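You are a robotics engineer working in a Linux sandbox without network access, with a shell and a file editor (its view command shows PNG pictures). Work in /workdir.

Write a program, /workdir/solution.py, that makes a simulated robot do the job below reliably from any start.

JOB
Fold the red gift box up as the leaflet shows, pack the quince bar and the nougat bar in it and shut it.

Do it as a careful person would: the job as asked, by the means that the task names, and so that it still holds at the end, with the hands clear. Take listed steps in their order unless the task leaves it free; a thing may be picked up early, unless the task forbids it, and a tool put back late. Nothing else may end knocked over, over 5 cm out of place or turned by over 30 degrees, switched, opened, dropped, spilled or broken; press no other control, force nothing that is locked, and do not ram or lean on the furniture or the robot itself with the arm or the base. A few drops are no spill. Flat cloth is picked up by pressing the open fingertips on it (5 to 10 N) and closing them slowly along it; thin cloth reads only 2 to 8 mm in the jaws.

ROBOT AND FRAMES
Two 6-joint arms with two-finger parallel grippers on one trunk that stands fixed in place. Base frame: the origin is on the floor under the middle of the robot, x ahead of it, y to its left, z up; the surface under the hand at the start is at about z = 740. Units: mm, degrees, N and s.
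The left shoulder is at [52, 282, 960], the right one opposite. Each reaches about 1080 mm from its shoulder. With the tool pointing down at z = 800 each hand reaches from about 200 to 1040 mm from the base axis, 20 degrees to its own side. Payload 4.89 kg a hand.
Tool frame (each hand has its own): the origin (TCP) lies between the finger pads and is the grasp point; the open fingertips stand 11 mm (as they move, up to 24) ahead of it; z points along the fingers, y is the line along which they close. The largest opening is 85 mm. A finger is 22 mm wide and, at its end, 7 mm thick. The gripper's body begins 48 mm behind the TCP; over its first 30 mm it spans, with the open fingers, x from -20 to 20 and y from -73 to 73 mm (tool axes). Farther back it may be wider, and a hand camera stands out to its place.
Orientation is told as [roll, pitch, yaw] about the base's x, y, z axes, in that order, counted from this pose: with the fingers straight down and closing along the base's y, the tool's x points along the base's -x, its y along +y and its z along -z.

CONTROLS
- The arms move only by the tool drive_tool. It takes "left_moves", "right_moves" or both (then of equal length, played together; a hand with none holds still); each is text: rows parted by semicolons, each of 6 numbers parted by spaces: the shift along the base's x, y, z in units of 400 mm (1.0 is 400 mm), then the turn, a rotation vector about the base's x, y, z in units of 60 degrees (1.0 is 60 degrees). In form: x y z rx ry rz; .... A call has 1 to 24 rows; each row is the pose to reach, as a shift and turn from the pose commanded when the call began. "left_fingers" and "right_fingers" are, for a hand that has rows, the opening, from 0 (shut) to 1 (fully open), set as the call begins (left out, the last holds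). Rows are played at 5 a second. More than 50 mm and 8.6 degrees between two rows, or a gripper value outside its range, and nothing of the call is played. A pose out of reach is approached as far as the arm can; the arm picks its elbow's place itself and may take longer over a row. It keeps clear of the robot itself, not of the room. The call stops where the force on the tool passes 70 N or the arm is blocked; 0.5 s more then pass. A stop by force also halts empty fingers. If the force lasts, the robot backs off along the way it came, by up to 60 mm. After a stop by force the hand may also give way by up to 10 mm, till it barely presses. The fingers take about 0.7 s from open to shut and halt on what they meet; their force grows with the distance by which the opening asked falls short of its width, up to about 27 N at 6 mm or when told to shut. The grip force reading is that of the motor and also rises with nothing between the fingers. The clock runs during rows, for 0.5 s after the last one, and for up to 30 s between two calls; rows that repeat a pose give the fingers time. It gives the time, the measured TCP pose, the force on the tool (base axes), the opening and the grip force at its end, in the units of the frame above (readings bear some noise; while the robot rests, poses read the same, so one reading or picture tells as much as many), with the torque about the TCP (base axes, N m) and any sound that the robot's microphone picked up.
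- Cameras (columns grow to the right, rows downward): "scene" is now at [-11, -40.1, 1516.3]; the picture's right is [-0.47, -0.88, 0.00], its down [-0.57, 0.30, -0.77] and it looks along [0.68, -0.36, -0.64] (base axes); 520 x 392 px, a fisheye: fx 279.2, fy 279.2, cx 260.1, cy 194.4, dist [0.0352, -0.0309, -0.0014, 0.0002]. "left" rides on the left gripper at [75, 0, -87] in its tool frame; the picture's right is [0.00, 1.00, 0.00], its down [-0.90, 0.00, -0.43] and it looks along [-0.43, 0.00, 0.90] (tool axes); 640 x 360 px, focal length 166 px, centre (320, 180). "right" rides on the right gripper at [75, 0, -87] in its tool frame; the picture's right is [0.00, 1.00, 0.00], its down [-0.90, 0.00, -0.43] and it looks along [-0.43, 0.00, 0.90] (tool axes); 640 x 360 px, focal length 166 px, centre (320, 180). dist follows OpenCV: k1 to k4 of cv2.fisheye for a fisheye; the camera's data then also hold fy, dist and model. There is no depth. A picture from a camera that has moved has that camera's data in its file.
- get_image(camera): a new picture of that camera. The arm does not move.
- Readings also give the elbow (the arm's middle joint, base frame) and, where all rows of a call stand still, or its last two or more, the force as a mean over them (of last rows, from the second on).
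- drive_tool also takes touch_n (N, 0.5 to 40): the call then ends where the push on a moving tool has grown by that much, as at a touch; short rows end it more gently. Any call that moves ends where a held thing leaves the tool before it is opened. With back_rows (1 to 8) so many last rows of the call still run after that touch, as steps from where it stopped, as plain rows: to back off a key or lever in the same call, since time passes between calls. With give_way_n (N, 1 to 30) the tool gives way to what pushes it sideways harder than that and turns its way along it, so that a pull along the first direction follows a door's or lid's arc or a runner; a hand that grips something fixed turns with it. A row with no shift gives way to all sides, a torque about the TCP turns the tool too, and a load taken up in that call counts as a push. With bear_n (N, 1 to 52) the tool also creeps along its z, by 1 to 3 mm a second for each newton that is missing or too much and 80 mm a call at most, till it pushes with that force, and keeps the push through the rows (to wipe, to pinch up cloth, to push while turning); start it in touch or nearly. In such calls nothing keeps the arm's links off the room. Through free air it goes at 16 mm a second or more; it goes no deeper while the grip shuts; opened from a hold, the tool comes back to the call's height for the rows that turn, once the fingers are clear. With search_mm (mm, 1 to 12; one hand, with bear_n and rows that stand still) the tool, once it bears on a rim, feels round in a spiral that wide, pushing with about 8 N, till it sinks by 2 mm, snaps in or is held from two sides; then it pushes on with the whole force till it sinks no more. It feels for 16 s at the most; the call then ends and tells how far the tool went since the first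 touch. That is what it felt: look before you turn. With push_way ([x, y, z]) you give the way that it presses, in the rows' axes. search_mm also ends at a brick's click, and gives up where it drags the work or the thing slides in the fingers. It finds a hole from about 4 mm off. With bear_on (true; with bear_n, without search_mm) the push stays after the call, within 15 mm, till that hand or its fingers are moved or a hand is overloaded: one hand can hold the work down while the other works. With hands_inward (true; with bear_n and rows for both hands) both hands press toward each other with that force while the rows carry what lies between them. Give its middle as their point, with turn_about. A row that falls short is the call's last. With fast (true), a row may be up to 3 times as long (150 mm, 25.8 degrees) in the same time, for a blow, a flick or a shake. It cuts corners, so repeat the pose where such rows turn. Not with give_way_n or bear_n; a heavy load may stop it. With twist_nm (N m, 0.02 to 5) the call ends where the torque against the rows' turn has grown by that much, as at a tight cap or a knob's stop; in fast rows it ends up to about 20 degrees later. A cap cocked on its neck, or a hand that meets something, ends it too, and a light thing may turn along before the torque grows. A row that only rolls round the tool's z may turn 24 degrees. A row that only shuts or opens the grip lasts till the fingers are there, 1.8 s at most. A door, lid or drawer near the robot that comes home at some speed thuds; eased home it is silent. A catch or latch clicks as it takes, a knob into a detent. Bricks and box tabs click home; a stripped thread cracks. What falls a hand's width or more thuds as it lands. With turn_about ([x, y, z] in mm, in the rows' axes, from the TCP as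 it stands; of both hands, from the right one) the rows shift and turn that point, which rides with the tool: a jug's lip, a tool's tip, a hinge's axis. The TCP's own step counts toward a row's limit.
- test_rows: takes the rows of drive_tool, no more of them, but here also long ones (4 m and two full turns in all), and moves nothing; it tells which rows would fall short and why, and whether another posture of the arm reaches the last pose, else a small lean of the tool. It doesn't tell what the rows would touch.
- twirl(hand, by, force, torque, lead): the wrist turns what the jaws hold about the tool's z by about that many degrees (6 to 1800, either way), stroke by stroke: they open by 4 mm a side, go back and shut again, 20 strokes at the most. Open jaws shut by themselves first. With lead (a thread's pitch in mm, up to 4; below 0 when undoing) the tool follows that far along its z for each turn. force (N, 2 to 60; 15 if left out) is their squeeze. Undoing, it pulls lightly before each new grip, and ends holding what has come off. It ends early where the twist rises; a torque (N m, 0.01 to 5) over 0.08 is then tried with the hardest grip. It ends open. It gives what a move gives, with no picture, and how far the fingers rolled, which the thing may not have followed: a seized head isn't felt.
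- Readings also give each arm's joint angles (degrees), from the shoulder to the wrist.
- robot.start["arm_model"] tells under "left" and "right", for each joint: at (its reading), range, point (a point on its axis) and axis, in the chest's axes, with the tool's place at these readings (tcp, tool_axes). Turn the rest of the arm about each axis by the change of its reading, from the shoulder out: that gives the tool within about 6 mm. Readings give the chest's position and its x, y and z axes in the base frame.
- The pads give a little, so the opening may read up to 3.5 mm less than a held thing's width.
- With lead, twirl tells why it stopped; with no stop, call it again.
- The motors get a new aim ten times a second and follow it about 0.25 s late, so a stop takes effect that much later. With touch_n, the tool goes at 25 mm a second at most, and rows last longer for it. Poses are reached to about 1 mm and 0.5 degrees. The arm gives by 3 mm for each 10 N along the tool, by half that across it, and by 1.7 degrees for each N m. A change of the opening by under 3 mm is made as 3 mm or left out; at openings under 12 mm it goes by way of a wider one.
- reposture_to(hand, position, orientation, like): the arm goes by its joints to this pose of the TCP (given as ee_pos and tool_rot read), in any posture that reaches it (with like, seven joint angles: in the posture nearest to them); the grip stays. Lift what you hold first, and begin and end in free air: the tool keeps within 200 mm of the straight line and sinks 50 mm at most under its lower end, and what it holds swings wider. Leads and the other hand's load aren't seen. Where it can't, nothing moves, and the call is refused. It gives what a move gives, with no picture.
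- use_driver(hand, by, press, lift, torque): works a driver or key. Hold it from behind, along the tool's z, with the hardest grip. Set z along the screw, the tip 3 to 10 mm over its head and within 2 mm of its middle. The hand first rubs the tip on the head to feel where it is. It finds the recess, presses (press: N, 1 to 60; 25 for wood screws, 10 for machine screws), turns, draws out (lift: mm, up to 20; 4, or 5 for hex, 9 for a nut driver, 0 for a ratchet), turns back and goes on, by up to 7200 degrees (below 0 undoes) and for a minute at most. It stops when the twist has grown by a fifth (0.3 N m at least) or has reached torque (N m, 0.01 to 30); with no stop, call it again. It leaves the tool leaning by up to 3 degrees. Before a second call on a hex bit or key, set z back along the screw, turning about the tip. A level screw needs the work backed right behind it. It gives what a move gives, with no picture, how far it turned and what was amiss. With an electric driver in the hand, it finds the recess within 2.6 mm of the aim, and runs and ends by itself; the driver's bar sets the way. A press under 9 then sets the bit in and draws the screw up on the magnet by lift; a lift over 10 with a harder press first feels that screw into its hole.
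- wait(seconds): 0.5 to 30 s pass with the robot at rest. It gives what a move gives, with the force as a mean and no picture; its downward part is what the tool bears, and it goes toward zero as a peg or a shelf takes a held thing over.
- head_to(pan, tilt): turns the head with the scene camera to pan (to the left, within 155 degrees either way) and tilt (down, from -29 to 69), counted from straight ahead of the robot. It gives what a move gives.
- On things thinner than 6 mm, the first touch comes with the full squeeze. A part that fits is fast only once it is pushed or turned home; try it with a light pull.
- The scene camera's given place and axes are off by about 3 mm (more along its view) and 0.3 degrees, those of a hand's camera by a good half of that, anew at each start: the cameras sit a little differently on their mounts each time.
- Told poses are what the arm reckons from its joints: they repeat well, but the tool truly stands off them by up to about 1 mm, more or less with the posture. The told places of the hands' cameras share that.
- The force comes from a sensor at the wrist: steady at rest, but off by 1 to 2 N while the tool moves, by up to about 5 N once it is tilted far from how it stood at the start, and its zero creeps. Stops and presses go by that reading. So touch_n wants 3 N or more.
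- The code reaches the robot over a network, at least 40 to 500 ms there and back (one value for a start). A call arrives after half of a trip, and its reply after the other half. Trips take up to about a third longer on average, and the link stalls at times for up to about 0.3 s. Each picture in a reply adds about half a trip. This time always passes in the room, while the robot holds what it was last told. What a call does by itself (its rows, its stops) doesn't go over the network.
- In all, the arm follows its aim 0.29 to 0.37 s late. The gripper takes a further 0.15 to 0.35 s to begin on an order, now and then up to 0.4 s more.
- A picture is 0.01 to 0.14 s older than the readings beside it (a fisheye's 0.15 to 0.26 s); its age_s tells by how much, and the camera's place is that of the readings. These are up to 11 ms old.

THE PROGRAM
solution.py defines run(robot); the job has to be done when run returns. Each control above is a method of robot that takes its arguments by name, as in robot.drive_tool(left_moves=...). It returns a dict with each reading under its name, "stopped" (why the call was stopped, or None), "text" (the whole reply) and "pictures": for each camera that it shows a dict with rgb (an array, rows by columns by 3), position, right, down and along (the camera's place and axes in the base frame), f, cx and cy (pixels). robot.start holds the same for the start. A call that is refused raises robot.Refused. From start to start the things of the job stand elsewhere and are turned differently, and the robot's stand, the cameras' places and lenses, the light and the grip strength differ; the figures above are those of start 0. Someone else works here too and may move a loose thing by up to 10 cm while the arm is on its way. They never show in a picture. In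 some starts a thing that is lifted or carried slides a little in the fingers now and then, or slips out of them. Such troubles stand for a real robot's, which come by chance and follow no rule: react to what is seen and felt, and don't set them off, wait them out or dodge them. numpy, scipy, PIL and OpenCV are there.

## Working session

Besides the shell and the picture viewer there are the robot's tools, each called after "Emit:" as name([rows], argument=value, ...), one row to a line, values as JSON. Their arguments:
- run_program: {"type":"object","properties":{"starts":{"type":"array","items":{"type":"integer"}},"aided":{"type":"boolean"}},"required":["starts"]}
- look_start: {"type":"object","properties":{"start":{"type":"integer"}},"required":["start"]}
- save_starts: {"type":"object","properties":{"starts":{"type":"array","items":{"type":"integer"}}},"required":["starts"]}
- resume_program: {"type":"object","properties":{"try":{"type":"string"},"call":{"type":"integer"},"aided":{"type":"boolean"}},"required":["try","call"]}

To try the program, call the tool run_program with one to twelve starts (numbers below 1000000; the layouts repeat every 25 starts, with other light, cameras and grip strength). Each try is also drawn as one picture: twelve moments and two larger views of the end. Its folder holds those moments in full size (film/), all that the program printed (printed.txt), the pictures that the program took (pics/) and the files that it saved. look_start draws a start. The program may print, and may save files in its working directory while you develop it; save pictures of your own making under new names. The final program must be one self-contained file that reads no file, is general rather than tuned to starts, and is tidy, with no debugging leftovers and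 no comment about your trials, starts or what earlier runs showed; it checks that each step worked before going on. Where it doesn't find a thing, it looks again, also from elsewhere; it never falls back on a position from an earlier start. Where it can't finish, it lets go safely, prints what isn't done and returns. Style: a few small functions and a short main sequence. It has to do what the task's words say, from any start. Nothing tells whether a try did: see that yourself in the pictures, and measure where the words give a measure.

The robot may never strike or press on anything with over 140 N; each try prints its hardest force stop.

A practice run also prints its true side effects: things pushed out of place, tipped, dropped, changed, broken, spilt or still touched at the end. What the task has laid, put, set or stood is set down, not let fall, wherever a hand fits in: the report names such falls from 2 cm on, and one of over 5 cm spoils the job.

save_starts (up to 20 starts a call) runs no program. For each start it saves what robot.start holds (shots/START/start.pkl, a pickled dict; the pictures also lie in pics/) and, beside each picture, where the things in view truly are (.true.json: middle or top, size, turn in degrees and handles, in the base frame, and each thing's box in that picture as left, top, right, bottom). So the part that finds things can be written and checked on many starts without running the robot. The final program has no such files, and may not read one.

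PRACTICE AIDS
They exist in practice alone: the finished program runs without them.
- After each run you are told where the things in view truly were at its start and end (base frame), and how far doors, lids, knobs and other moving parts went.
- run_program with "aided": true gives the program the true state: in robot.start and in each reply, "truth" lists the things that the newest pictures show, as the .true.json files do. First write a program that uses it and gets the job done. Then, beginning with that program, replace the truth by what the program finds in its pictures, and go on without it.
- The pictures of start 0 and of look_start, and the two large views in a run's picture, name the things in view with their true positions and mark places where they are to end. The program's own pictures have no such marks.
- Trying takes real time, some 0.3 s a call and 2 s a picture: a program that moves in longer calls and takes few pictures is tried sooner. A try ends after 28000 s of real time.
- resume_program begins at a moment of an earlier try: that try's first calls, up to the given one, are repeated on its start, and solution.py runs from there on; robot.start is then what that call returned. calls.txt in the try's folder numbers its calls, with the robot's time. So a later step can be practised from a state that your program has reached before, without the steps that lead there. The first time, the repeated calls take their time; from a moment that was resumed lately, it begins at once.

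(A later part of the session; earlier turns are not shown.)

Emit:
run_program(starts=[146,147,148,150,152,154,155,159,160,167,168,174], aided=false)

```text
start 146: the program ran to its end; ended at 752 s after 315 calls; force stops 0; side effects: none; picture: runs/069_start146/film.png
truly, at the start (base frame, mm): red gift box middle [698.0, 91.0, 741.0], turned -123.0 degrees; quince bar middle [487.0, -228.0, 757.0], turned -34.0 degrees; red gift box inside top [702.0, 89.0, 742.0], turned -123.0 degrees; nougat bar middle [538.0, -161.0, 756.0], turned -41.0 degrees; red gift box left front ear middle [690.0, 232.0, 741.0], turned to -0.0 degrees (shut 90.0, open 0.0); red gift box front wall middle [627.0, 138.0, 741.0], turned to 0.0 degrees (shut 90.0, open 0.0); sweets board middle [512.0, -195.0, 744.0], turned -37.0 degrees; red gift box left outer wall middle [765.0, 192.0, 741.0], turned to -0.0 degrees (shut 90.0, open 0.0); red gift box left wall top middle [782.0, 219.0, 741.0], turned to 0.0 degrees (shut 90.0, open 0.0); red gift box left inner wall middle [800.0, 246.0, 741.0], turned to 0.0 degrees (shut 90.0, open 0.0); red gift box right front ear middle [566.0, 43.0, 741.0], turned to -0.0 degrees (shut 90.0, open 0.0); red gift box left back ear middle [831.0, 140.0, 741.0], turned to 0.0 degrees (shut 90.0, open 0.0); red gift box right inner wall middle [597.0, -64.0, 741.0], turned to 0.0 degrees (shut 90.0, open 0.0); red gift box right outer wall middle [632.0, -10.0, 741.0], turned to -0.0 degrees (shut 90.0, open 0.0); red gift box back wall middle [770.0, 44.0, 741.0], turned to -0.0 degrees (shut 90.0, open 0.0); red gift box right lid wing middle [785.0, -91.0, 741.0], turned to 0.0 degrees (shut 90.0, open 0.0)
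truly, at the end (base frame, mm): red gift box left wall top middle [676.0, 273.0, 801.0], turned to 87.9 degrees (shut 90.0, open 0.0); red gift box right wall top middle [744.0, 109.0, 801.0], turned to 90.6 degrees (shut 90.0, open 0.0); red gift box left lid wing middle [678.0, 266.0, 776.0], turned to 92.3 degrees (shut 90.0, open 0.0); red gift box right lid wing middle [741.0, 115.0, 776.0], turned to 91.6 degrees (shut 90.0, open 0.0); red gift box left outer wall middle [675.0, 275.0, 771.0], turned to 89.6 degrees (shut 90.0, open 0.0); red gift box left inner wall middle [677.0, 270.0, 772.0], turned to 91.9 degrees (shut 90.0, open 0.0); red gift box right outer wall middle [745.0, 107.0, 771.0], turned to 89.6 degrees (shut 90.0, open 0.0); red gift box right inner wall middle [743.0, 111.0, 771.0], turned to 89.5 degrees (shut 90.0, open 0.0); red gift box lid middle [710.0, 191.0, 799.0], turned to 90.9 degrees (shut 90.0, open 0.0); red gift box front wall middle [658.0, 169.0, 771.0], turned to 89.2 degrees (shut 90.0, open 0.0); sweets board middle [512.0, -195.0, 744.0], turned -37.0 degrees; gift box leaflet middle [1031.0, -149.0, 873.0], turned -127.0 degrees
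truly, parts that move: red gift box left front ear turns from 90 (shut) to 0 (open) degrees: -0 at the start, -6.4 to 164.6 on the way, 89.5 at the end; red gift box front wall turns from 90 (shut) to 0 (open) degrees: 0 at the start, -10.4 to 143.8 on the way, 89.2 at the end; red gift box left outer wall turns from 90 (shut) to 0 (open) degrees: -0 at the start, -0 to 90.4 on the way, 89.6 at the end; red gift box left wall top turns from 90 (shut) to 0 (open) degrees: 0 at the start, 0 to 102.7 on the way, 87.9 at the end; red gift box left inner wall turns from 90 (shut) to 0 (open) degrees: 0 at the start, 0 to 103.7 on the way, 91.9 at the end; red gift box right front ear turns from 90 (shut) to 0 (open) degrees: -0 at the start, -6.6 to 163.5 on the way, 89.5 at the end; red gift box left back ear turns from 90 (shut) to 0 (open) degrees: 0 at the start, -8.5 to 161.4 on the way, 89.5 at the end; red gift box right inner wall turns from 90 (shut) to 0 (open) degrees: 0 at the start, -0.2 to 96.7 on the way, 89.5 at the end
The box is folded, packed and shut.

start 147: the program ran to its end; ended at 816 s after 337 calls; force stops 0; side effects: none; picture: runs/069_start147/film.png
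truly, at the start (base frame, mm): red gift box middle [790.0, 65.0, 741.0], turned -139.0 degrees; quince bar middle [448.0, -116.0, 757.0], turned -90.0 degrees; red gift box inside top [793.0, 62.0, 742.0], turned -139.0 degrees; nougat bar middle [532.0, -120.0, 756.0], turned -97.0 degrees; red gift box front wall middle [734.0, 129.0, 741.0], turned to 0.0 degrees (shut 90.0, open 0.0); sweets board middle [490.0, -118.0, 744.0], turned -93.0 degrees; red gift box right lid wing middle [824.0, -134.0, 741.0], turned to 0.0 degrees (shut 90.0, open 0.0); red gift box right inner wall middle [650.0, -57.0, 741.0], turned to 0.0 degrees (shut 90.0, open 0.0); red gift box right front ear middle [649.0, 54.0, 741.0], turned to -0.0 degrees (shut 90.0, open 0.0); red gift box right back ear middle [760.0, -73.0, 741.0], turned to 0.0 degrees (shut 90.0, open 0.0); red gift box right wall top middle [674.0, -36.0, 741.0], turned to 0.0 degrees (shut 90.0, open 0.0); red gift box left front ear middle [820.0, 203.0, 741.0], turned to -0.0 degrees (shut 90.0, open 0.0); red gift box right outer wall middle [699.0, -15.0, 741.0], turned to -0.0 degrees (shut 90.0, open 0.0)
truly, at the end (base frame, mm): red gift box right wall top middle [736.0, 44.0, 801.0], turned to 88.7 degrees (shut 90.0, open 0.0); red gift box left wall top middle [662.0, 205.0, 801.0], turned to 89.3 degrees (shut 90.0, open 0.0); red gift box right lid wing middle [732.0, 50.0, 776.0], turned to 91.6 degrees (shut 90.0, open 0.0); red gift box left lid wing middle [664.0, 198.0, 776.0], turned to 91.9 degrees (shut 90.0, open 0.0); red gift box right outer wall middle [737.0, 42.0, 771.0], turned to 89.6 degrees (shut 90.0, open 0.0); red gift box right inner wall middle [735.0, 46.0, 772.0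], turned to 90.6 degrees (shut 90.0, open 0.0); red gift box left outer wall middle [661.0, 207.0, 771.0], turned to 89.6 degrees (shut 90.0, open 0.0); red gift box left inner wall middle [663.0, 203.0, 772.0], turned to 90.5 degrees (shut 90.0, open 0.0); red gift box lid middle [699.0, 124.0, 799.0], turned to 90.9 degrees (shut 90.0, open 0.0); red gift box front wall middle [648.0, 101.0, 771.0], turned to 89.2 degrees (shut 90.0, open 0.0); sweets board middle [490.0, -118.0, 744.0], turned -93.0 degrees
truly, parts that move: red gift box front wall turns from 90 (shut) to 0 (open) degrees: 0 at the start, -12.2 to 143.5 on the way, 89.2 at the end; red gift box right lid wing turns from 90 (shut) to 0 (open) degrees: 0 at the start, 0 to 172 on the way, 91.6 at the end; red gift box right inner wall turns from 90 (shut) to 0 (open) degrees: 0 at the start, 0 to 101.8 on the way, 90.6 at the end; red gift box right front ear turns from 90 (shut) to 0 (open) degrees: -0 at the start, -6.4 to 165.4 on the way, 89.5 at the end; red gift box right back ear turns from 90 (shut) to 0 (open) degrees: 0 at the start, -22.9 to 160.2 on the way, 89.5 at the end; red gift box right wall top turns from 90 (shut) to 0 (open) degrees: 0 at the start, 0 to 103.7 on the way, 88.7 at the end; red gift box left front ear turns from 90 (shut) to 0 (open) degrees: -0 at the start, -6.4 to 163.6 on the way, 89.5 at the end; red gift box right outer wall turns from 90 (shut) to 0 (open) degrees: -0 at the start, -0 to 90.4 on the way, 89.6 at the end
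The box is folded, packed and shut.

start 148: the program ran to its end; ended at 705 s after 338 calls; force stops 0; side effects: none; picture: runs/069_start148/film.png
truly, at the start (base frame, mm): red gift box middle [743.0, 113.0, 741.0], turned -158.0 degrees; quince bar middle [492.0, -221.0, 757.0], turned -13.0 degrees; red gift box inside top [745.0, 109.0, 742.0], turned -158.0 degrees; nougat bar middle [515.0, -141.0, 756.0], turned -20.0 degrees; sweets board middle [504.0, -181.0, 744.0], turned -16.0 degrees; red gift box front wall middle [710.0, 192.0, 741.0], turned to 0.0 degrees (shut 90.0, open 0.0); red gift box right lid wing middle [712.0, -86.0, 741.0], turned to 0.0 degrees (shut 90.0, open 0.0); red gift box left front ear middle [815.0, 234.0, 741.0], turned to -0.0 degrees (shut 90.0, open 0.0); red gift box right front ear middle [606.0, 148.0, 741.0], turned to -0.0 degrees (shut 90.0, open 0.0); red gift box tuck flap middle [840.0, -120.0, 741.0], turned to -0.0 degrees (shut 90.0, open 0.0); red gift box right back ear middle [671.0, -8.0, 741.0], turned to 0.0 degrees (shut 90.0, open 0.0); red gift box left outer wall middle [855.0, 159.0, 741.0], turned to -0.0 degrees (shut 90.0, open 0.0); red gift box lid middle [808.0, -45.0, 741.0], turned to 0.0 degrees (shut 90.0, open 0.0); red gift box left wall top middle [885.0, 172.0, 741.0], turned to 0.0 degrees (shut 90.0, open 0.0); red gift box right outer wall middle [631.0, 67.0, 741.0], turned to -0.0 degrees (shut 90.0, open 0.0); red gift box left inner wall middle [914.0, 184.0, 741.0], turned to 0.0 degrees (shut 90.0, open 0.0)
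truly, at the end (base frame, mm): red gift box left wall top middle [651.0, 245.0, 801.0], turned to 91.2 degrees (shut 90.0, open 0.0); red gift box right wall top middle [701.0, 75.0, 801.0], turned to 88.9 degrees (shut 90.0, open 0.0); red gift box left lid wing middle [652.0, 239.0, 776.0], turned to 90.8 degrees (shut 90.0, open 0.0); red gift box right lid wing middle [698.0, 80.0, 776.0], turned to 89.7 degrees (shut 90.0, open 0.0); red gift box left outer wall middle [650.0, 247.0, 771.0], turned to 89.6 degrees (shut 90.0, open 0.0); red gift box right outer wall middle [701.0, 73.0, 771.0], turned to 89.6 degrees (shut 90.0, open 0.0); red gift box left inner wall middle [652.0, 243.0, 771.0], turned to 88.7 degrees (shut 90.0, open 0.0); red gift box right inner wall middle [700.0, 77.0, 772.0], turned to 90.4 degrees (shut 90.0, open 0.0); red gift box lid middle [676.0, 160.0, 799.0], turned to 91.0 degrees (shut 90.0, open 0.0); red gift box front wall middle [622.0, 144.0, 771.0], turned to 89.2 degrees (shut 90.0, open 0.0); sweets board middle [504.0, -181.0, 744.0], turned -16.0 degrees
truly, parts that move: red gift box front wall turns from 90 (shut) to 0 (open) degrees: 0 at the start, -7.3 to 141.9 on the way, 89.2 at the end; red gift box right lid wing turns from 90 (shut) to 0 (open) degrees: 0 at the start, 0 to 172 on the way, 89.7 at the end; red gift box left front ear turns from 90 (shut) to 0 (open) degrees: -0 at the start, -4.9 to 165 on the way, 89.5 at the end; red gift box right front ear turns from 90 (shut) to 0 (open) degrees: -0 at the start, -4.9 to 164.4 on the way, 89.5 at the end; red gift box tuck flap turns from 90 (shut) to 0 (open) degrees: -0 at the start, -0 to 117.6 on the way, 88.6 at the end; red gift box right back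 ear turns from 90 (shut) to 0 (open) degrees: 0 at the start, -25.4 to 161.8 on the way, 89.5 at the end; red gift box left outer wall turns from 90 (shut) to 0 (open) degrees: -0 at the start, -0 to 90.4 on the way, 89.6 at the end; red gift box lid turns from 90 (shut) to 0 (open) degrees: 0 at the start, -3.9 to 91 on the way, 91 at the end
The box is folded, packed and shut.

start 150: the program ran to its end; ended at 824 s after 322 calls; force stops 0; side effects: none; picture: runs/069_start150/film.png
truly, at the start (base frame, mm): red gift box middle [759.0, 97.0, 741.0], turned -157.0 degrees; quince bar middle [460.0, -170.0, 757.0], turned -148.0 degrees; red gift box inside top [761.0, 94.0, 742.0], turned -157.0 degrees; nougat bar middle [501.0, -243.0, 756.0], turned -155.0 degrees; sweets board middle [480.0, -206.0, 744.0], turned -151.0 degrees; red gift box right front ear middle [622.0, 130.0, 741.0], turned to -0.0 degrees (shut 90.0, open 0.0); red gift box right lid wing middle [731.0, -103.0, 741.0], turned to 0.0 degrees (shut 90.0, open 0.0); red gift box front wall middle [725.0, 176.0, 741.0], turned to 0.0 degrees (shut 90.0, open 0.0); red gift box right inner wall middle [589.0, 24.0, 741.0], turned to 0.0 degrees (shut 90.0, open 0.0); red gift box right wall top middle [619.0, 37.0, 741.0], turned to 0.0 degrees (shut 90.0, open 0.0); red gift box right back ear middle [689.0, -25.0, 741.0], turned to 0.0 degrees (shut 90.0, open 0.0); red gift box right outer wall middle [648.0, 49.0, 741.0], turned to -0.0 degrees (shut 90.0, open 0.0)
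truly, at the end (base frame, mm): red gift box right wall top middle [717.0, 16.0, 801.0], turned to 95.1 degrees (shut 90.0, open 0.0); red gift box left wall top middle [648.0, 179.0, 801.0], turned to 87.7 degrees (shut 90.0, open 0.0); red gift box right lid wing middle [714.0, 22.0, 776.0], turned to 92.1 degrees (shut 90.0, open 0.0); red gift box left lid wing middle [650.0, 173.0, 776.0], turned to 92.2 degrees (shut 90.0, open 0.0); red gift box right outer wall middle [718.0, 14.0, 771.0], turned to 89.6 degrees (shut 90.0, open 0.0); red gift box left outer wall middle [647.0, 182.0, 771.0], turned to 89.6 degrees (shut 90.0, open 0.0); red gift box right inner wall middle [716.0, 18.0, 771.0], turned to 84.9 degrees (shut 90.0, open 0.0); red gift box left inner wall middle [649.0, 177.0, 772.0], turned to 92.1 degrees (shut 90.0, open 0.0); red gift box lid middle [682.0, 98.0, 799.0], turned to 90.9 degrees (shut 90.0, open 0.0); red gift box front wall middle [631.0, 76.0, 771.0], turned to 89.2 degrees (shut 90.0, open 0.0); sweets board middle [480.0, -206.0, 744.0], turned -151.0 degrees
truly, parts that move: red gift box right front ear turns from 90 (shut) to 0 (open) degrees: -0 at the start, -7.5 to 166 on the way, 89.5 at the end; red gift box right lid wing turns from 90 (shut) to 0 (open) degrees: 0 at the start, 0 to 172 on the way, 92.1 at the end; red gift box front wall turns from 90 (shut) to 0 (open) degrees: 0 at the start, -12.7 to 144.4 on the way, 89.2 at the end; red gift box right inner wall turns from 90 (shut) to 0 (open) degrees: 0 at the start, 0 to 107.7 on the way, 84.9 at the end; red gift box right wall top turns from 90 (shut) to 0 (open) degrees: 0 at the start, 0 to 103.7 on the way, 95.1 at the end; red gift box right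 back ear turns from 90 (shut) to 0 (open) degrees: 0 at the start, -17.6 to 162.6 on the way, 89.5 at the end; red gift box right outer wall turns from 90 (shut) to 0 (open) degrees: -0 at the start, -0 to 90.4 on the way, 89.6 at the end; red gift box left front ear turns from 90 (shut) to 0 (open) degrees: -0 at the start, -7.4 to 163 on the way, 89.5 at the end
The box is folded, packed and shut.

start 152: the program ran to its end; ended at 781 s after 311 calls; force stops 0; side effects: none; picture: runs/069_start152/film.png
truly, at the start (base frame, mm): red gift box middle [707.0, 56.0, 741.0], turned -102.0 degrees; quince bar middle [463.0, -151.0, 757.0], turned 179.0 degrees; red gift box inside top [711.0, 55.0, 742.0], turned -102.0 degrees; nougat bar middle [458.0, -235.0, 756.0], turned 172.0 degrees; red gift box left front ear middle [649.0, 184.0, 741.0], turned to -0.0 degrees (shut 90.0, open 0.0); red gift box front wall middle [624.0, 74.0, 741.0], turned to 0.0 degrees (shut 90.0, open 0.0); sweets board middle [461.0, -193.0, 744.0], turned 176.0 degrees; red gift box left outer wall middle [734.0, 174.0, 741.0], turned to -0.0 degrees (shut 90.0, open 0.0); red gift box left wall top middle [741.0, 205.0, 741.0], turned to 0.0 degrees (shut 90.0, open 0.0); red gift box right front ear middle [601.0, -37.0, 741.0], turned to -0.0 degrees (shut 90.0, open 0.0); red gift box left inner wall middle [747.0, 236.0, 741.0], turned to 0.0 degrees (shut 90.0, open 0.0); red gift box right inner wall middle [668.0, -125.0, 741.0], turned to 0.0 degrees (shut 90.0, open 0.0); red gift box right wall top middle [674.0, -94.0, 741.0], turned to 0.0 degrees (shut 90.0, open 0.0); red gift box right outer wall middle [681.0, -62.0, 741.0], turned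 to -0.0 degrees (shut 90.0, open 0.0); red gift box left back ear middle [814.0, 148.0, 741.0], turned to 0.0 degrees (shut 90.0, open 0.0); red gift box back wall middle [792.0, 37.0, 741.0], turned to -0.0 degrees (shut 90.0, open 0.0)
truly, at the end (base frame, mm): red gift box right wall top middle [661.0, -28.0, 801.0], turned to 87.8 degrees (shut 90.0, open 0.0); red gift box left wall top middle [619.0, 144.0, 801.0], turned to 88.5 degrees (shut 90.0, open 0.0); red gift box right lid wing middle [658.0, -22.0, 776.0], turned to 91.9 degrees (shut 90.0, open 0.0); red gift box left lid wing middle [620.0, 137.0, 776.0], turned to 91.8 degrees (shut 90.0, open 0.0); red gift box right outer wall middle [661.0, -31.0, 771.0], turned to 89.6 degrees (shut 90.0, open 0.0); red gift box right inner wall middle [660.0, -26.0, 772.0], turned to 91.5 degrees (shut 90.0, open 0.0); red gift box left outer wall middle [619.0, 146.0, 771.0], turned to 89.6 degrees (shut 90.0, open 0.0); red gift box left inner wall middle [620.0, 141.0, 772.0], turned to 90.8 degrees (shut 90.0, open 0.0); red gift box lid middle [640.0, 58.0, 799.0], turned to 91.0 degrees (shut 90.0, open 0.0); red gift box front wall middle [585.0, 45.0, 771.0], turned to 89.2 degrees (shut 90.0, open 0.0); sweets board middle [461.0, -193.0, 744.0], turned 176.0 degrees
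truly, parts that move: red gift box left front ear turns from 90 (shut) to 0 (open) degrees: -0 at the start, -6.4 to 166.5 on the way, 89.5 at the end; red gift box front wall turns from 90 (shut) to 0 (open) degrees: 0 at the start, -8.3 to 143.6 on the way, 89.2 at the end; red gift box left outer wall turns from 90 (shut) to 0 (open) degrees: -0 at the start, -0 to 90.4 on the way, 89.6 at the end; red gift box left wall top turns from 90 (shut) to 0 (open) degrees: 0 at the start, 0 to 102.2 on the way, 88.5 at the end; red gift box right front ear turns from 90 (shut) to 0 (open) degrees: -0 at the start, -6.4 to 163 on the way, 89.5 at the end; red gift box left inner wall turns from 90 (shut) to 0 (open) degrees: 0 at the start, 0 to 103.4 on the way, 90.8 at the end; red gift box right inner wall turns from 90 (shut) to 0 (open) degrees: 0 at the start, 0 to 102.1 on the way, 91.5 at the end; red gift box right wall top turns from 90 (shut) to 0 (open) degrees: 0 at the start, 0 to 103.6 on the way, 87.8 at the end
The box is folded, packed and shut.

start 154: the program ran to its end; ended at 793 s after 358 calls; force stops 1, the hardest at 70 N; side effects: none; picture: runs/069_start154/film.png
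truly, at the start (base frame, mm): red gift box middle [801.0, 239.0, 741.0], turned -172.0 degrees; quince bar middle [627.0, -59.0, 757.0], turned 77.0 degrees; red gift box inside top [801.0, 235.0, 742.0], turned -172.0 degrees; nougat bar middle [547.0, -36.0, 756.0], turned 70.0 degrees; sweets board middle [587.0, -48.0, 744.0], turned 74.0 degrees; red gift box right front ear middle [677.0, 307.0, 741.0], turned to -0.0 degrees (shut 90.0, open 0.0); red gift box right inner wall middle [617.0, 214.0, 741.0], turned to 0.0 degrees (shut 90.0, open 0.0); red gift box right wall top middle [649.0, 218.0, 741.0], turned to 0.0 degrees (shut 90.0, open 0.0); red gift box right outer wall middle [681.0, 223.0, 741.0], turned to -0.0 degrees (shut 90.0, open 0.0); red gift box right lid wing middle [719.0, 54.0, 741.0], turned to 0.0 degrees (shut 90.0, open 0.0); red gift box front wall middle [789.0, 324.0, 741.0], turned to 0.0 degrees (shut 90.0, open 0.0); red gift box right back ear middle [700.0, 140.0, 741.0], turned to 0.0 degrees (shut 90.0, open 0.0); red gift box tuck flap middle [834.0, -12.0, 741.0], turned to -0.0 degrees (shut 90.0, open 0.0); red gift box lid middle [823.0, 69.0, 741.0], turned to -0.0 degrees (shut 90.0, open 0.0); red gift box back wall middle [812.0, 153.0, 741.0], turned to -0.0 degrees (shut 90.0, open 0.0)
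truly, at the end (base frame, mm): red gift box right wall top middle [759.0, 138.0, 801.0], turned to 88.4 degrees (shut 90.0, open 0.0); red gift box left wall top middle [675.0, 295.0, 801.0], turned to 89.6 degrees (shut 90.0, open 0.0); red gift box right lid wing middle [755.0, 144.0, 776.0], turned to 91.1 degrees (shut 90.0, open 0.0); red gift box left lid wing middle [678.0, 288.0, 776.0], turned to 91.5 degrees (shut 90.0, open 0.0); red gift box right outer wall middle [760.0, 136.0, 771.0], turned to 89.6 degrees (shut 90.0, open 0.0); red gift box right inner wall middle [757.0, 141.0, 772.0], turned to 90.9 degrees (shut 90.0, open 0.0); red gift box left outer wall middle [674.0, 297.0, 771.0], turned to 89.6 degrees (shut 90.0, open 0.0); red gift box left inner wall middle [677.0, 292.0, 772.0], turned to 89.7 degrees (shut 90.0, open 0.0); red gift box lid middle [717.0, 216.0, 799.0], turned to 90.9 degrees (shut 90.0, open 0.0); red gift box front wall middle [667.0, 190.0, 771.0], turned to 89.2 degrees (shut 90.0, open 0.0); sweets board middle [587.0, -48.0, 744.0], turned 74.0 degrees; gift box leaflet middle [1035.0, -153.0, 873.0], turned -148.0 degrees
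truly, parts that move: red gift box right front ear turns from 90 (shut) to 0 (open) degrees: -0 at the start, -5.2 to 164.4 on the way, 89.5 at the end; red gift box right inner wall turns from 90 (shut) to 0 (open) degrees: 0 at the start, 0 to 103.5 on the way, 90.9 at the end; red gift box right wall top turns from 90 (shut) to 0 (open) degrees: 0 at the start, 0 to 103.5 on the way, 88.4 at the end; red gift box right outer wall turns from 90 (shut) to 0 (open) degrees: -0 at the start, -0.5 to 90.4 on the way, 89.6 at the end; red gift box right lid wing turns from 90 (shut) to 0 (open) degrees: 0 at the start, 0 to 172 on the way, 91.1 at the end; red gift box front wall turns from 90 (shut) to 0 (open) degrees: 0 at the start, -12.1 to 142.2 on the way, 89.2 at the end; red gift box right back ear turns from 90 (shut) to 0 (open) degrees: 0 at the start, -20.9 to 164 on the way, 89.5 at the end; red gift box tuck flap turns from 90 (shut) to 0 (open) degrees: -0 at the start, -0.6 to 117.9 on the way, 88.7 at the end
Trying to fold the right ears in: stopped in row 10 (left hand): the force on the tool passed its limit at 70 N (the readings are from after the stop); the commanded pose is now the measured one.
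The box is folded, packed and shut.

start 155: the program ran to its end; ended at 721 s after 329 calls; force stops 0; side effects: none; picture: runs/069_start155/film.png
truly, at the start (base frame, mm): red gift box middle [775.0, 216.0, 741.0], turned -46.0 degrees; quince bar middle [749.0, -221.0, 757.0], turned -17.0 degrees; red gift box inside top [778.0, 219.0, 742.0], turned -46.0 degrees; nougat bar middle [778.0, -142.0, 756.0], turned -24.0 degrees; red gift box left front ear middle [636.0, 239.0, 741.0], turned to -0.0 degrees (shut 90.0, open 0.0); red gift box left wall top middle [669.0, 326.0, 741.0], turned to 0.0 degrees (shut 90.0, open 0.0); red gift box left outer wall middle [691.0, 303.0, 741.0], turned to -0.0 degrees (shut 90.0, open 0.0); red gift box left inner wall middle [647.0, 349.0, 741.0], turned to 0.0 degrees (shut 90.0, open 0.0); red gift box front wall middle [714.0, 157.0, 741.0], turned to 0.0 degrees (shut 90.0, open 0.0); red gift box left back ear middle [757.0, 356.0, 741.0], turned to 0.0 degrees (shut 90.0, open 0.0); sweets board middle [763.0, -181.0, 744.0], turned -20.0 degrees; red gift box back wall middle [837.0, 276.0, 741.0], turned to -0.0 degrees (shut 90.0, open 0.0); red gift box left lid wing middle [826.0, 412.0, 741.0], turned to 0.0 degrees (shut 90.0, open 0.0); red gift box right front ear middle [793.0, 76.0, 741.0], turned to -0.0 degrees (shut 90.0, open 0.0); red gift box right outer wall middle [859.0, 129.0, 741.0], turned to -0.0 degrees (shut 90.0, open 0.0); red gift box lid middle [898.0, 335.0, 741.0], turned to 0.0 degrees (shut 90.0, open 0.0)
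truly, at the end (base frame, mm): red gift box right wall top middle [752.0, 131.0, 801.0], turned to 90.2 degrees (shut 90.0, open 0.0); red gift box left wall top middle [670.0, 288.0, 801.0], turned to 91.4 degrees (shut 90.0, open 0.0); red gift box right lid wing middle [748.0, 136.0, 776.0], turned to 91.7 degrees (shut 90.0, open 0.0); red gift box left lid wing middle [672.0, 281.0, 776.0], turned to 91.4 degrees (shut 90.0, open 0.0); red gift box right outer wall middle [753.0, 129.0, 771.0], turned to 89.6 degrees (shut 90.0, open 0.0); red gift box right inner wall middle [751.0, 133.0, 771.0], turned to 89.8 degrees (shut 90.0, open 0.0); red gift box left outer wall middle [669.0, 290.0, 771.0], turned to 89.6 degrees (shut 90.0, open 0.0); red gift box left inner wall middle [671.0, 285.0, 771.0], turned to 88.5 degrees (shut 90.0, open 0.0); red gift box lid middle [711.0, 209.0, 799.0], turned to 90.9 degrees (shut 90.0, open 0.0); red gift box front wall middle [661.0, 183.0, 771.0], turned to 89.2 degrees (shut 90.0, open 0.0); sweets board middle [763.0, -181.0, 744.0], turned -20.0 degrees
truly, parts that move: red gift box left front ear turns from 90 (shut) to 0 (open) degrees: -0 at the start, -6.2 to 164.7 on the way, 89.5 at the end; red gift box left wall top turns from 90 (shut) to 0 (open) degrees: 0 at the start, 0 to 103 on the way, 91.4 at the end; red gift box left outer wall turns from 90 (shut) to 0 (open) degrees: -0 at the start, -0 to 90.4 on the way, 89.6 at the end; red gift box left inner wall turns from 90 (shut) to 0 (open) degrees: 0 at the start, 0 to 108.2 on the way, 88.5 at the end; red gift box front wall turns from 90 (shut) to 0 (open) degrees: 0 at the start, -10.4 to 142.9 on the way, 89.2 at the end; red gift box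 left back ear turns from 90 (shut) to 0 (open) degrees: 0 at the start, -8.4 to 163.2 on the way, 89.5 at the end; red gift box back wall turns from 90 (shut) to 0 (open) degrees: -0 at the start, -1.7 to 146.5 on the way, 91.2 at the end; red gift box left lid wing turns from 90 (shut) to 0 (open) degrees: 0 at the start, 0 to 172 on the way, 91.4 at the end
The box is folded, packed and shut.

start 159: the program ran to its end; ended at 809 s after 348 calls; force stops 0; side effects: none; picture: runs/069_start159/film.png
truly, at the start (base frame, mm): red gift box middle [820.0, 145.0, 741.0], turned -12.0 degrees; quince bar middle [545.0, -23.0, 757.0], turned 114.0 degrees; red gift box inside top [821.0, 149.0, 742.0], turned -12.0 degrees; nougat bar middle [467.0, -53.0, 756.0], turned 107.0 degrees; red gift box left back ear middle [727.0, 252.0, 741.0], turned to 0.0 degrees (shut 90.0, open 0.0); red gift box left lid wing middle [754.0, 336.0, 741.0], turned to 0.0 degrees (shut 90.0, open 0.0); red gift box left inner wall middle [639.0, 184.0, 741.0], turned to 0.0 degrees (shut 90.0, open 0.0); red gift box left wall top middle [670.0, 177.0, 741.0], turned to 0.0 degrees (shut 90.0, open 0.0); red gift box left outer wall middle [702.0, 171.0, 741.0], turned to -0.0 degrees (shut 90.0, open 0.0); red gift box back wall middle [838.0, 230.0, 741.0], turned to -0.0 degrees (shut 90.0, open 0.0); red gift box lid middle [856.0, 313.0, 741.0], turned to 0.0 degrees (shut 90.0, open 0.0); red gift box left front ear middle [692.0, 86.0, 741.0], turned to -0.0 degrees (shut 90.0, open 0.0); red gift box tuck flap middle [873.0, 393.0, 741.0], turned to -0.0 degrees (shut 90.0, open 0.0); red gift box front wall middle [802.0, 62.0, 741.0],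 turned to 0.0 degrees (shut 90.0, open 0.0); red gift box right lid wing middle [959.0, 292.0, 741.0], turned to 0.0 degrees (shut 90.0, open 0.0); sweets board middle [506.0, -38.0, 744.0], turned 111.0 degrees
truly, at the end (base frame, mm): red gift box left wall top middle [651.0, 232.0, 801.0], turned to 90.2 degrees (shut 90.0, open 0.0); red gift box right wall top middle [694.0, 59.0, 801.0], turned to 90.6 degrees (shut 90.0, open 0.0); red gift box left lid wing middle [652.0, 225.0, 776.0], turned to 91.0 degrees (shut 90.0, open 0.0); red gift box right lid wing middle [692.0, 66.0, 776.0], turned to 92.4 degrees (shut 90.0, open 0.0); red gift box left outer wall middle [651.0, 234.0, 771.0], turned to 89.6 degrees (shut 90.0, open 0.0); red gift box left inner wall middle [652.0, 229.0, 772.0], turned to 89.1 degrees (shut 90.0, open 0.0); red gift box right outer wall middle [695.0, 57.0, 771.0], turned to 89.6 degrees (shut 90.0, open 0.0); red gift box right inner wall middle [694.0, 62.0, 771.0], turned to 89.5 degrees (shut 90.0, open 0.0); red gift box lid middle [673.0, 145.0, 799.0], turned to 90.9 degrees (shut 90.0, open 0.0); red gift box front wall middle [618.0, 132.0, 771.0], turned to 89.1 degrees (shut 90.0, open 0.0); sweets board middle [506.0, -38.0, 744.0], turned 111.0 degrees
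truly, parts that move: red gift box left back ear turns from 90 (shut) to 0 (open) degrees: 0 at the start, -18.6 to 164 on the way, 89.5 at the end; red gift box left lid wing turns from 90 (shut) to 0 (open) degrees: 0 at the start, 0 to 172 on the way, 91 at the end; red gift box left inner wall turns from 90 (shut) to 0 (open) degrees: 0 at the start, 0 to 103.8 on the way, 89.1 at the end; red gift box left wall top turns from 90 (shut) to 0 (open) degrees: 0 at the start, 0 to 103.6 on the way, 90.2 at the end; red gift box left outer wall turns from 90 (shut) to 0 (open) degrees: -0 at the start, -0 to 90.4 on the way, 89.6 at the end; red gift box back wall turns from 90 (shut) to 0 (open) degrees: -0 at the start, -1.7 to 151.9 on the way, 91.2 at the end; red gift box lid turns from 90 (shut) to 0 (open) degrees: 0 at the start, -10 to 90.9 on the way, 90.9 at the end; red gift box left front ear turns from 90 (shut) to 0 (open) degrees: -0 at the start, -5.7 to 165 on the way, 89.5 at the end
The box is folded, packed and shut.

start 160: the program ran to its end; ended at 781 s after 313 calls; force stops 0; side effects: none; picture: runs/069_start160/film.png
truly, at the start (base frame, mm): red gift box middle [775.0, -39.0, 741.0], turned -139.0 degrees; quince bar middle [548.0, -236.0, 757.0], turned -137.0 degrees; red gift box inside top [777.0, -42.0, 742.0], turned -139.0 degrees; nougat bar middle [602.0, -301.0, 756.0], turned -144.0 degrees; sweets board middle [575.0, -269.0, 744.0], turned -140.0 degrees; red gift box right inner wall middle [635.0, -160.0, 741.0], turned to 0.0 degrees (shut 90.0, open 0.0); red gift box right lid wing middle [809.0, -238.0, 741.0], turned to 0.0 degrees (shut 90.0, open 0.0); red gift box right back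 ear middle [745.0, -177.0, 741.0], turned to 0.0 degrees (shut 90.0, open 0.0); red gift box right wall top middle [659.0, -139.0, 741.0], turned to 0.0 degrees (shut 90.0, open 0.0); red gift box right front ear middle [634.0, -49.0, 741.0], turned to -0.0 degrees (shut 90.0, open 0.0); red gift box right outer wall middle [683.0, -118.0, 741.0], turned to -0.0 degrees (shut 90.0, open 0.0); red gift box front wall middle [718.0, 26.0, 741.0], turned to 0.0 degrees (shut 90.0, open 0.0); red gift box left front ear middle [804.0, 99.0, 741.0], turned to -0.0 degrees (shut 90.0, open 0.0); red gift box lid middle [887.0, -168.0, 741.0], turned to 0.0 degrees (shut 90.0, open 0.0); red gift box back wall middle [831.0, -104.0, 741.0], turned to -0.0 degrees (shut 90.0, open 0.0); red gift box tuck flap middle [941.0, -229.0, 741.0], turned to -0.0 degrees (shut 90.0, open 0.0)
truly, at the end (base frame, mm): red gift box right wall top middle [806.0, 23.0, 801.0], turned to 88.1 degrees (shut 90.0, open 0.0); red gift box left wall top middle [683.0, 152.0, 801.0], turned to 88.2 degrees (shut 90.0, open 0.0); red gift box right lid wing middle [800.0, 28.0, 776.0], turned to 91.8 degrees (shut 90.0, open 0.0); red gift box left lid wing middle [688.0, 146.0, 776.0], turned to 92.2 degrees (shut 90.0, open 0.0); red gift box right outer wall middle [807.0, 22.0, 771.0], turned to 89.6 degrees (shut 90.0, open 0.0); red gift box right inner wall middle [804.0, 25.0, 772.0], turned to 91.9 degrees (shut 90.0, open 0.0); red gift box left outer wall middle [682.0, 154.0, 771.0], turned to 89.6 degrees (shut 90.0, open 0.0); red gift box left inner wall middle [685.0, 150.0, 772.0], turned to 91.6 degrees (shut 90.0, open 0.0); red gift box lid middle [744.0, 88.0, 799.0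], turned to 90.9 degrees (shut 90.0, open 0.0); red gift box front wall middle [704.0, 49.0, 771.0], turned to 89.1 degrees (shut 90.0, open 0.0); sweets board middle [575.0, -269.0, 744.0], turned -140.0 degrees; gift box leaflet middle [1101.0, -259.0, 873.0], turned -125.0 degrees
truly, parts that move: red gift box right inner wall turns from 90 (shut) to 0 (open) degrees: 0 at the start, 0 to 107.2 on the way, 91.9 at the end; red gift box right lid wing turns from 90 (shut) to 0 (open) degrees: 0 at the start, 0 to 172 on the way, 91.8 at the end; red gift box right back ear turns from 90 (shut) to 0 (open) degrees: 0 at the start, -17.7 to 163.4 on the way, 89.5 at the end; red gift box right wall top turns from 90 (shut) to 0 (open) degrees: 0 at the start, 0 to 103.7 on the way, 88.1 at the end; red gift box right front ear turns from 90 (shut) to 0 (open) degrees: -0 at the start, -9.1 to 165.8 on the way, 89.5 at the end; red gift box right outer wall turns from 90 (shut) to 0 (open) degrees: -0 at the start, -0 to 90.4 on the way, 89.6 at the end; red gift box front wall turns from 90 (shut) to 0 (open) degrees: 0 at the start, -13.1 to 145.2 on the way, 89.1 at the end; red gift box left front ear turns from 90 (shut) to 0 (open) degrees: -0 at the start, -9.1 to 164.7 on the way, 89.5 at the end
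The box is folded, packed and shut.

start 167: the program ran to its end; ended at 733 s after 314 calls; force stops 0; side effects: none; picture: runs/069_start167/film.png
truly, at the start (base frame, mm): red gift box middle [747.0, 171.0, 741.0], turned -156.0 degrees; quince bar middle [420.0, -60.0, 757.0], turned -80.0 degrees; red gift box inside top [748.0, 168.0, 742.0], turned -156.0 degrees; nougat bar middle [503.0, -49.0, 756.0], turned -87.0 degrees; red gift box right lid wing middle [722.0, -29.0, 741.0], turned to -0.0 degrees (shut 90.0, open 0.0); red gift box front wall middle [711.0, 249.0, 741.0], turned to -0.0 degrees (shut 90.0, open 0.0); red gift box right front ear middle [609.0, 201.0, 741.0], turned to -0.0 degrees (shut 90.0, open 0.0); red gift box right back ear middle [678.0, 48.0, 741.0], turned to -0.0 degrees (shut 90.0, open 0.0); sweets board middle [462.0, -54.0, 744.0], turned -83.0 degrees; red gift box left front ear middle [815.0, 295.0, 741.0], turned to -0.0 degrees (shut 90.0, open 0.0); red gift box tuck flap middle [851.0, -59.0, 741.0], turned to 0.0 degrees (shut 90.0, open 0.0); red gift box lid middle [817.0, 15.0, 741.0], turned to 0.0 degrees (shut 90.0, open 0.0); red gift box right inner wall middle [578.0, 95.0, 741.0], turned to 0.0 degrees (shut 90.0, open 0.0); red gift box right outer wall middle [637.0, 121.0, 741.0], turned to -0.0 degrees (shut 90.0, open 0.0); red gift box right wall top middle [607.0, 108.0, 741.0], turned to 0.0 degrees (shut 90.0, open 0.0); red gift box back wall middle [782.0, 93.0, 741.0], turned to -0.0 degrees (shut 90.0, open 0.0)
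truly, at the end (base frame, mm): red gift box left wall top middle [607.0, 306.0, 801.0], turned to 87.8 degrees (shut 90.0, open 0.0); red gift box right wall top middle [660.0, 137.0, 801.0], turned to 91.1 degrees (shut 90.0, open 0.0); red gift box left lid wing middle [608.0, 299.0, 776.0], turned to 93.0 degrees (shut 90.0, open 0.0); red gift box right lid wing middle [657.0, 143.0, 776.0], turned to 91.8 degrees (shut 90.0, open 0.0); red gift box left outer wall middle [606.0, 308.0, 771.0], turned to 89.6 degrees (shut 90.0, open 0.0); red gift box left inner wall middle [608.0, 304.0, 772.0], turned to 92.1 degrees (shut 90.0, open 0.0); red gift box right outer wall middle [661.0, 135.0, 771.0], turned to 89.6 degrees (shut 90.0, open 0.0); red gift box right inner wall middle [659.0, 139.0, 771.0], turned to 89.0 degrees (shut 90.0, open 0.0); red gift box lid middle [633.0, 221.0, 799.0], turned to 91.0 degrees (shut 90.0, open 0.0); red gift box front wall middle [580.0, 204.0, 771.0], turned to 89.2 degrees (shut 90.0, open 0.0); sweets board middle [462.0, -54.0, 744.0], turned -83.0 degrees
truly, parts that move: red gift box right lid wing turns from 90 (shut) to 0 (open) degrees: -0 at the start, -0 to 172 on the way, 91.8 at the end; red gift box front wall turns from 90 (shut) to 0 (open) degrees: -0 at the start, -8.6 to 141.3 on the way, 89.2 at the end; red gift box right front ear turns from 90 (shut) to 0 (open) degrees: -0 at the start, -4.3 to 162.7 on the way, 89.5 at the end; red gift box right back ear turns from 90 (shut) to 0 (open) degrees: -0 at the start, -25 to 163 on the way, 89.5 at the end; red gift box left front ear turns from 90 (shut) to 0 (open) degrees: -0 at the start, -4.2 to 166.4 on the way, 89.5 at the end; red gift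 box tuck flap turns from 90 (shut) to 0 (open) degrees: 0 at the start, -0.1 to 118.4 on the way, 88.6 at the end; red gift box lid turns from 90 (shut) to 0 (open) degrees: 0 at the start, -3.5 to 91 on the way, 91 at the end; red gift box right inner wall turns from 90 (shut) to 0 (open) degrees: 0 at the start, 0 to 108.1 on the way, 89 at the end
The box is folded, packed and shut.

start 168: the program ran to its end; ended at 958 s after 367 calls; force stops 1, the hardest at 70 N; side effects: none; picture: runs/069_start168/film.png
truly, at the start (base frame, mm): red gift box middle [803.0, 122.0, 741.0], turned -137.0 degrees; quince bar middle [624.0, -208.0, 757.0], turned 7.0 degrees; red gift box inside top [806.0, 119.0, 742.0], turned -137.0 degrees; nougat bar middle [618.0, -125.0, 756.0], turned 0.0 degrees; red gift box left front ear middle [828.0, 261.0, 741.0], turned to -0.0 degrees (shut 90.0, open 0.0); red gift box front wall middle [745.0, 185.0, 741.0], turned to 0.0 degrees (shut 90.0, open 0.0); red gift box right front ear middle [663.0, 107.0, 741.0], turned to -0.0 degrees (shut 90.0, open 0.0); red gift box left outer wall middle [892.0, 204.0, 741.0], turned to -0.0 degrees (shut 90.0, open 0.0); red gift box left wall top middle [915.0, 226.0, 741.0], turned to 0.0 degrees (shut 90.0, open 0.0); red gift box left inner wall middle [939.0, 248.0, 741.0], turned to 0.0 degrees (shut 90.0, open 0.0); sweets board middle [621.0, -167.0, 744.0], turned 4.0 degrees; red gift box right outer wall middle [715.0, 39.0, 741.0], turned to -0.0 degrees (shut 90.0, open 0.0); red gift box left back ear middle [943.0, 137.0, 741.0], turned to 0.0 degrees (shut 90.0, open 0.0); red gift box right wall top middle [691.0, 17.0, 741.0], turned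 to 0.0 degrees (shut 90.0, open 0.0); red gift box back wall middle [862.0, 59.0, 741.0], turned to -0.0 degrees (shut 90.0, open 0.0); red gift box right inner wall middle [668.0, -4.0, 741.0], turned to 0.0 degrees (shut 90.0, open 0.0)
truly, at the end (base frame, mm): red gift box right wall top middle [775.0, 68.0, 801.0], turned to 89.2 degrees (shut 90.0, open 0.0); red gift box left wall top middle [676.0, 216.0, 801.0], turned to 91.6 degrees (shut 90.0, open 0.0); red gift box right lid wing middle [770.0, 73.0, 776.0], turned to 91.8 degrees (shut 90.0, open 0.0); red gift box left lid wing middle [680.0, 209.0, 776.0], turned to 92.5 degrees (shut 90.0, open 0.0); red gift box right outer wall middle [776.0, 66.0, 771.0], turned to 89.6 degrees (shut 90.0, open 0.0); red gift box left outer wall middle [675.0, 218.0, 771.0], turned to 89.6 degrees (shut 90.0, open 0.0); red gift box right inner wall middle [773.0, 70.0, 772.0], turned to 90.8 degrees (shut 90.0, open 0.0); red gift box left inner wall middle [678.0, 214.0, 771.0], turned to 88.2 degrees (shut 90.0, open 0.0); red gift box lid middle [725.0, 142.0, 799.0], turned to 91.0 degrees (shut 90.0, open 0.0); red gift box front wall middle [679.0, 111.0, 771.0], turned to 89.2 degrees (shut 90.0, open 0.0); sweets board middle [621.0, -167.0, 744.0], turned 4.0 degrees; gift box leaflet middle [1095.0, -187.0, 873.0], turned -144.0 degrees
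truly, parts that move: red gift box left front ear turns from 90 (shut) to 0 (open) degrees: -0 at the start, -6.8 to 164.4 on the way, 89.5 at the end; red gift box front wall turns from 90 (shut) to 0 (open) degrees: 0 at the start, -10.2 to 144.1 on the way, 89.2 at the end; red gift box right front ear turns from 90 (shut) to 0 (open) degrees: -0 at the start, -6.9 to 164.3 on the way, 89.5 at the end; red gift box left outer wall turns from 90 (shut) to 0 (open) degrees: -0 at the start, -0 to 90.4 on the way, 89.6 at the end; red gift box left wall top turns from 90 (shut) to 0 (open) degrees: 0 at the start, 0 to 102.5 on the way, 91.6 at the end; red gift box left inner wall turns from 90 (shut) to 0 (open) degrees: 0 at the start, -0.1 to 108.2 on the way, 88.2 at the end; red gift box right outer wall turns from 90 (shut) to 0 (open) degrees: -0 at the start, -0.1 to 90.4 on the way, 89.6 at the end; red gift box left back ear turns from 90 (shut) to 0 (open) degrees: 0 at the start, -8 to 162 on the way, 89.5 at the end
Trying to lock the left side wall: stopped in row 4 (right hand): the force on the tool passed its limit at 70 N (the readings are from after the stop); the commanded pose is now the measured one.
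The box is folded, packed and shut.

start 174: the program ran to its end; ended at 729 s after 339 calls; force stops 0; side effects: none; picture: runs/069_start174/film.png
truly, at the start (base frame, mm): red gift box middle [778.0, 44.0, 741.0], turned -23.0 degrees; quince bar middle [587.0, -235.0, 757.0], turned -21.0 degrees; red gift box inside top [779.0, 48.0, 742.0], turned -23.0 degrees; nougat bar middle [621.0, -158.0, 756.0], turned -28.0 degrees; red gift box left back ear middle [706.0, 165.0, 741.0], turned to 0.0 degrees (shut 90.0, open 0.0); red gift box left inner wall middle [607.0, 115.0, 741.0], turned to 0.0 degrees (shut 90.0, open 0.0); red gift box left wall top middle [636.0, 103.0, 741.0], turned to 0.0 degrees (shut 90.0, open 0.0); red gift box left outer wall middle [666.0, 91.0, 741.0], turned to -0.0 degrees (shut 90.0, open 0.0); red gift box left lid wing middle [747.0, 243.0, 741.0], turned to 0.0 degrees (shut 90.0, open 0.0); red gift box back wall middle [811.0, 123.0, 741.0], turned to -0.0 degrees (shut 90.0, open 0.0); red gift box left front ear middle [641.0, 10.0, 741.0], turned to -0.0 degrees (shut 90.0, open 0.0); red gift box lid middle [844.0, 202.0, 741.0], turned to 0.0 degrees (shut 90.0, open 0.0); red gift box tuck flap middle [875.0, 277.0, 741.0], turned to -0.0 degrees (shut 90.0, open 0.0); red gift box front wall middle [745.0, -35.0, 741.0], turned to 0.0 degrees (shut 90.0, open 0.0); sweets board middle [604.0, -197.0, 744.0], turned -24.0 degrees; red gift box right back ear middle [915.0, 78.0, 741.0], turned to 0.0 degrees (shut 90.0, open 0.0)
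truly, at the end (base frame, mm): red gift box right wall top middle [718.0, 27.0, 801.0], turned to 89.9 degrees (shut 90.0, open 0.0); red gift box left wall top middle [649.0, 191.0, 801.0], turned to 90.1 degrees (shut 90.0, open 0.0); red gift box right lid wing middle [715.0, 33.0, 776.0], turned to 91.9 degrees (shut 90.0, open 0.0); red gift box left lid wing middle [651.0, 184.0, 776.0], turned to 90.6 degrees (shut 90.0, open 0.0); red gift box right outer wall middle [719.0, 25.0, 771.0], turned to 89.6 degrees (shut 90.0, open 0.0); red gift box right inner wall middle [717.0, 29.0, 772.0], turned to 90.1 degrees (shut 90.0, open 0.0); red gift box left outer wall middle [649.0, 193.0, 771.0], turned to 89.6 degrees (shut 90.0, open 0.0); red gift box left inner wall middle [650.0, 188.0, 772.0], turned to 89.8 degrees (shut 90.0, open 0.0); red gift box lid middle [684.0, 109.0, 799.0], turned to 90.9 degrees (shut 90.0, open 0.0); red gift box front wall middle [632.0, 87.0, 771.0], turned to 89.2 degrees (shut 90.0, open 0.0); sweets board middle [604.0, -197.0, 744.0], turned -24.0 degrees
truly, parts that move: red gift box left back ear turns from 90 (shut) to 0 (open) degrees: 0 at the start, -12 to 163.6 on the way, 89.5 at the end; red gift box left inner wall turns from 90 (shut) to 0 (open) degrees: 0 at the start, -0.5 to 107.7 on the way, 89.8 at the end; red gift box left wall top turns from 90 (shut) to 0 (open) degrees: 0 at the start, 0 to 103.8 on the way, 90.1 at the end; red gift box left outer wall turns from 90 (shut) to 0 (open) degrees: -0 at the start, -0 to 90.4 on the way, 89.6 at the end; red gift box left lid wing turns from 90 (shut) to 0 (open) degrees: 0 at the start, 0 to 172 on the way, 90.6 at the end; red gift box back wall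 turns from 90 (shut) to 0 (open) degrees: -0 at the start, -1.7 to 148.4 on the way, 91.2 at the end; red gift box left front ear turns from 90 (shut) to 0 (open) degrees: -0 at the start, -6.2 to 164.2 on the way, 89.5 at the end; red gift box lid turns from 90 (shut) to 0 (open) degrees: 0 at the start, -4.6 to 90.9 on the way, 90.9 at the end
The box is folded, packed and shut.
```

```bash
cd /workdir; cmp prog.py solution.py && cmp solution.py runs/069_start146/solution.py && echo "solution.py is the file that was run"; cp solution.py final_069.py
for s in 154 168; do echo "== $s"; grep -n -i "stop" runs/069_start$s/calls.txt | cut -c1-260; done; head -5 runs/069_start154/calls.txt | cut -c1-250; ls runs/069_start154/pics | tail -40 | tr '\n' ' '; ls runs/069_start154/film; for d in runs/069_*; do echo $d $(grep -c -i "left the tool" $d/calls.txt) $(grep -c -i "thud" $d/calls.txt); done
```

```text
solution.py is the file that was run
== 154
== 168
1 2.7 s drive_tool
2 4.1 s head_to
3 4.3 s get_image
4 18.8 s drive_tool
5 19.0 s get_image
317_right.json 317_right.png 318_left.json 318_left.png 319_right.json 319_right.png 321_left.json 321_left.png 322_right.json 322_right.png 330_left.json 330_left.png 331_right.json 331_right.png 343_left.json 343_left.png 350_left.json 350_left.png 354_left.json 354_left.png 355_right.json 355_right.png 363_left.json 363_left.png 364_right.json 364_right.png 373_right.json 373_right.png 379_left.json 379_left.png 380_right.json 380_right.png 387_left.json 387_left.png 388_right.json 388_right.png 405_left.json 405_left.png 406_right.json 406_right.png 00_0s.png
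01_33s.png
02_72s.png
03_101s.png
04_138s.png
05_199s.png
06_249s.png
07_345s.png
08_437s.png
09_540s.png
10_747s.png
11_793s.png
runs/069_start146 0 0
runs/069_start147 0 0
runs/069_start148 0 0
runs/069_start150 0 0
runs/069_start152 0 0
runs/069_start154 0 0
runs/069_start155 0 0
runs/069_start159 0 0
runs/069_start160 0 0
runs/069_start167 0 0
runs/069_start168 0 0
runs/069_start174 0 0
```

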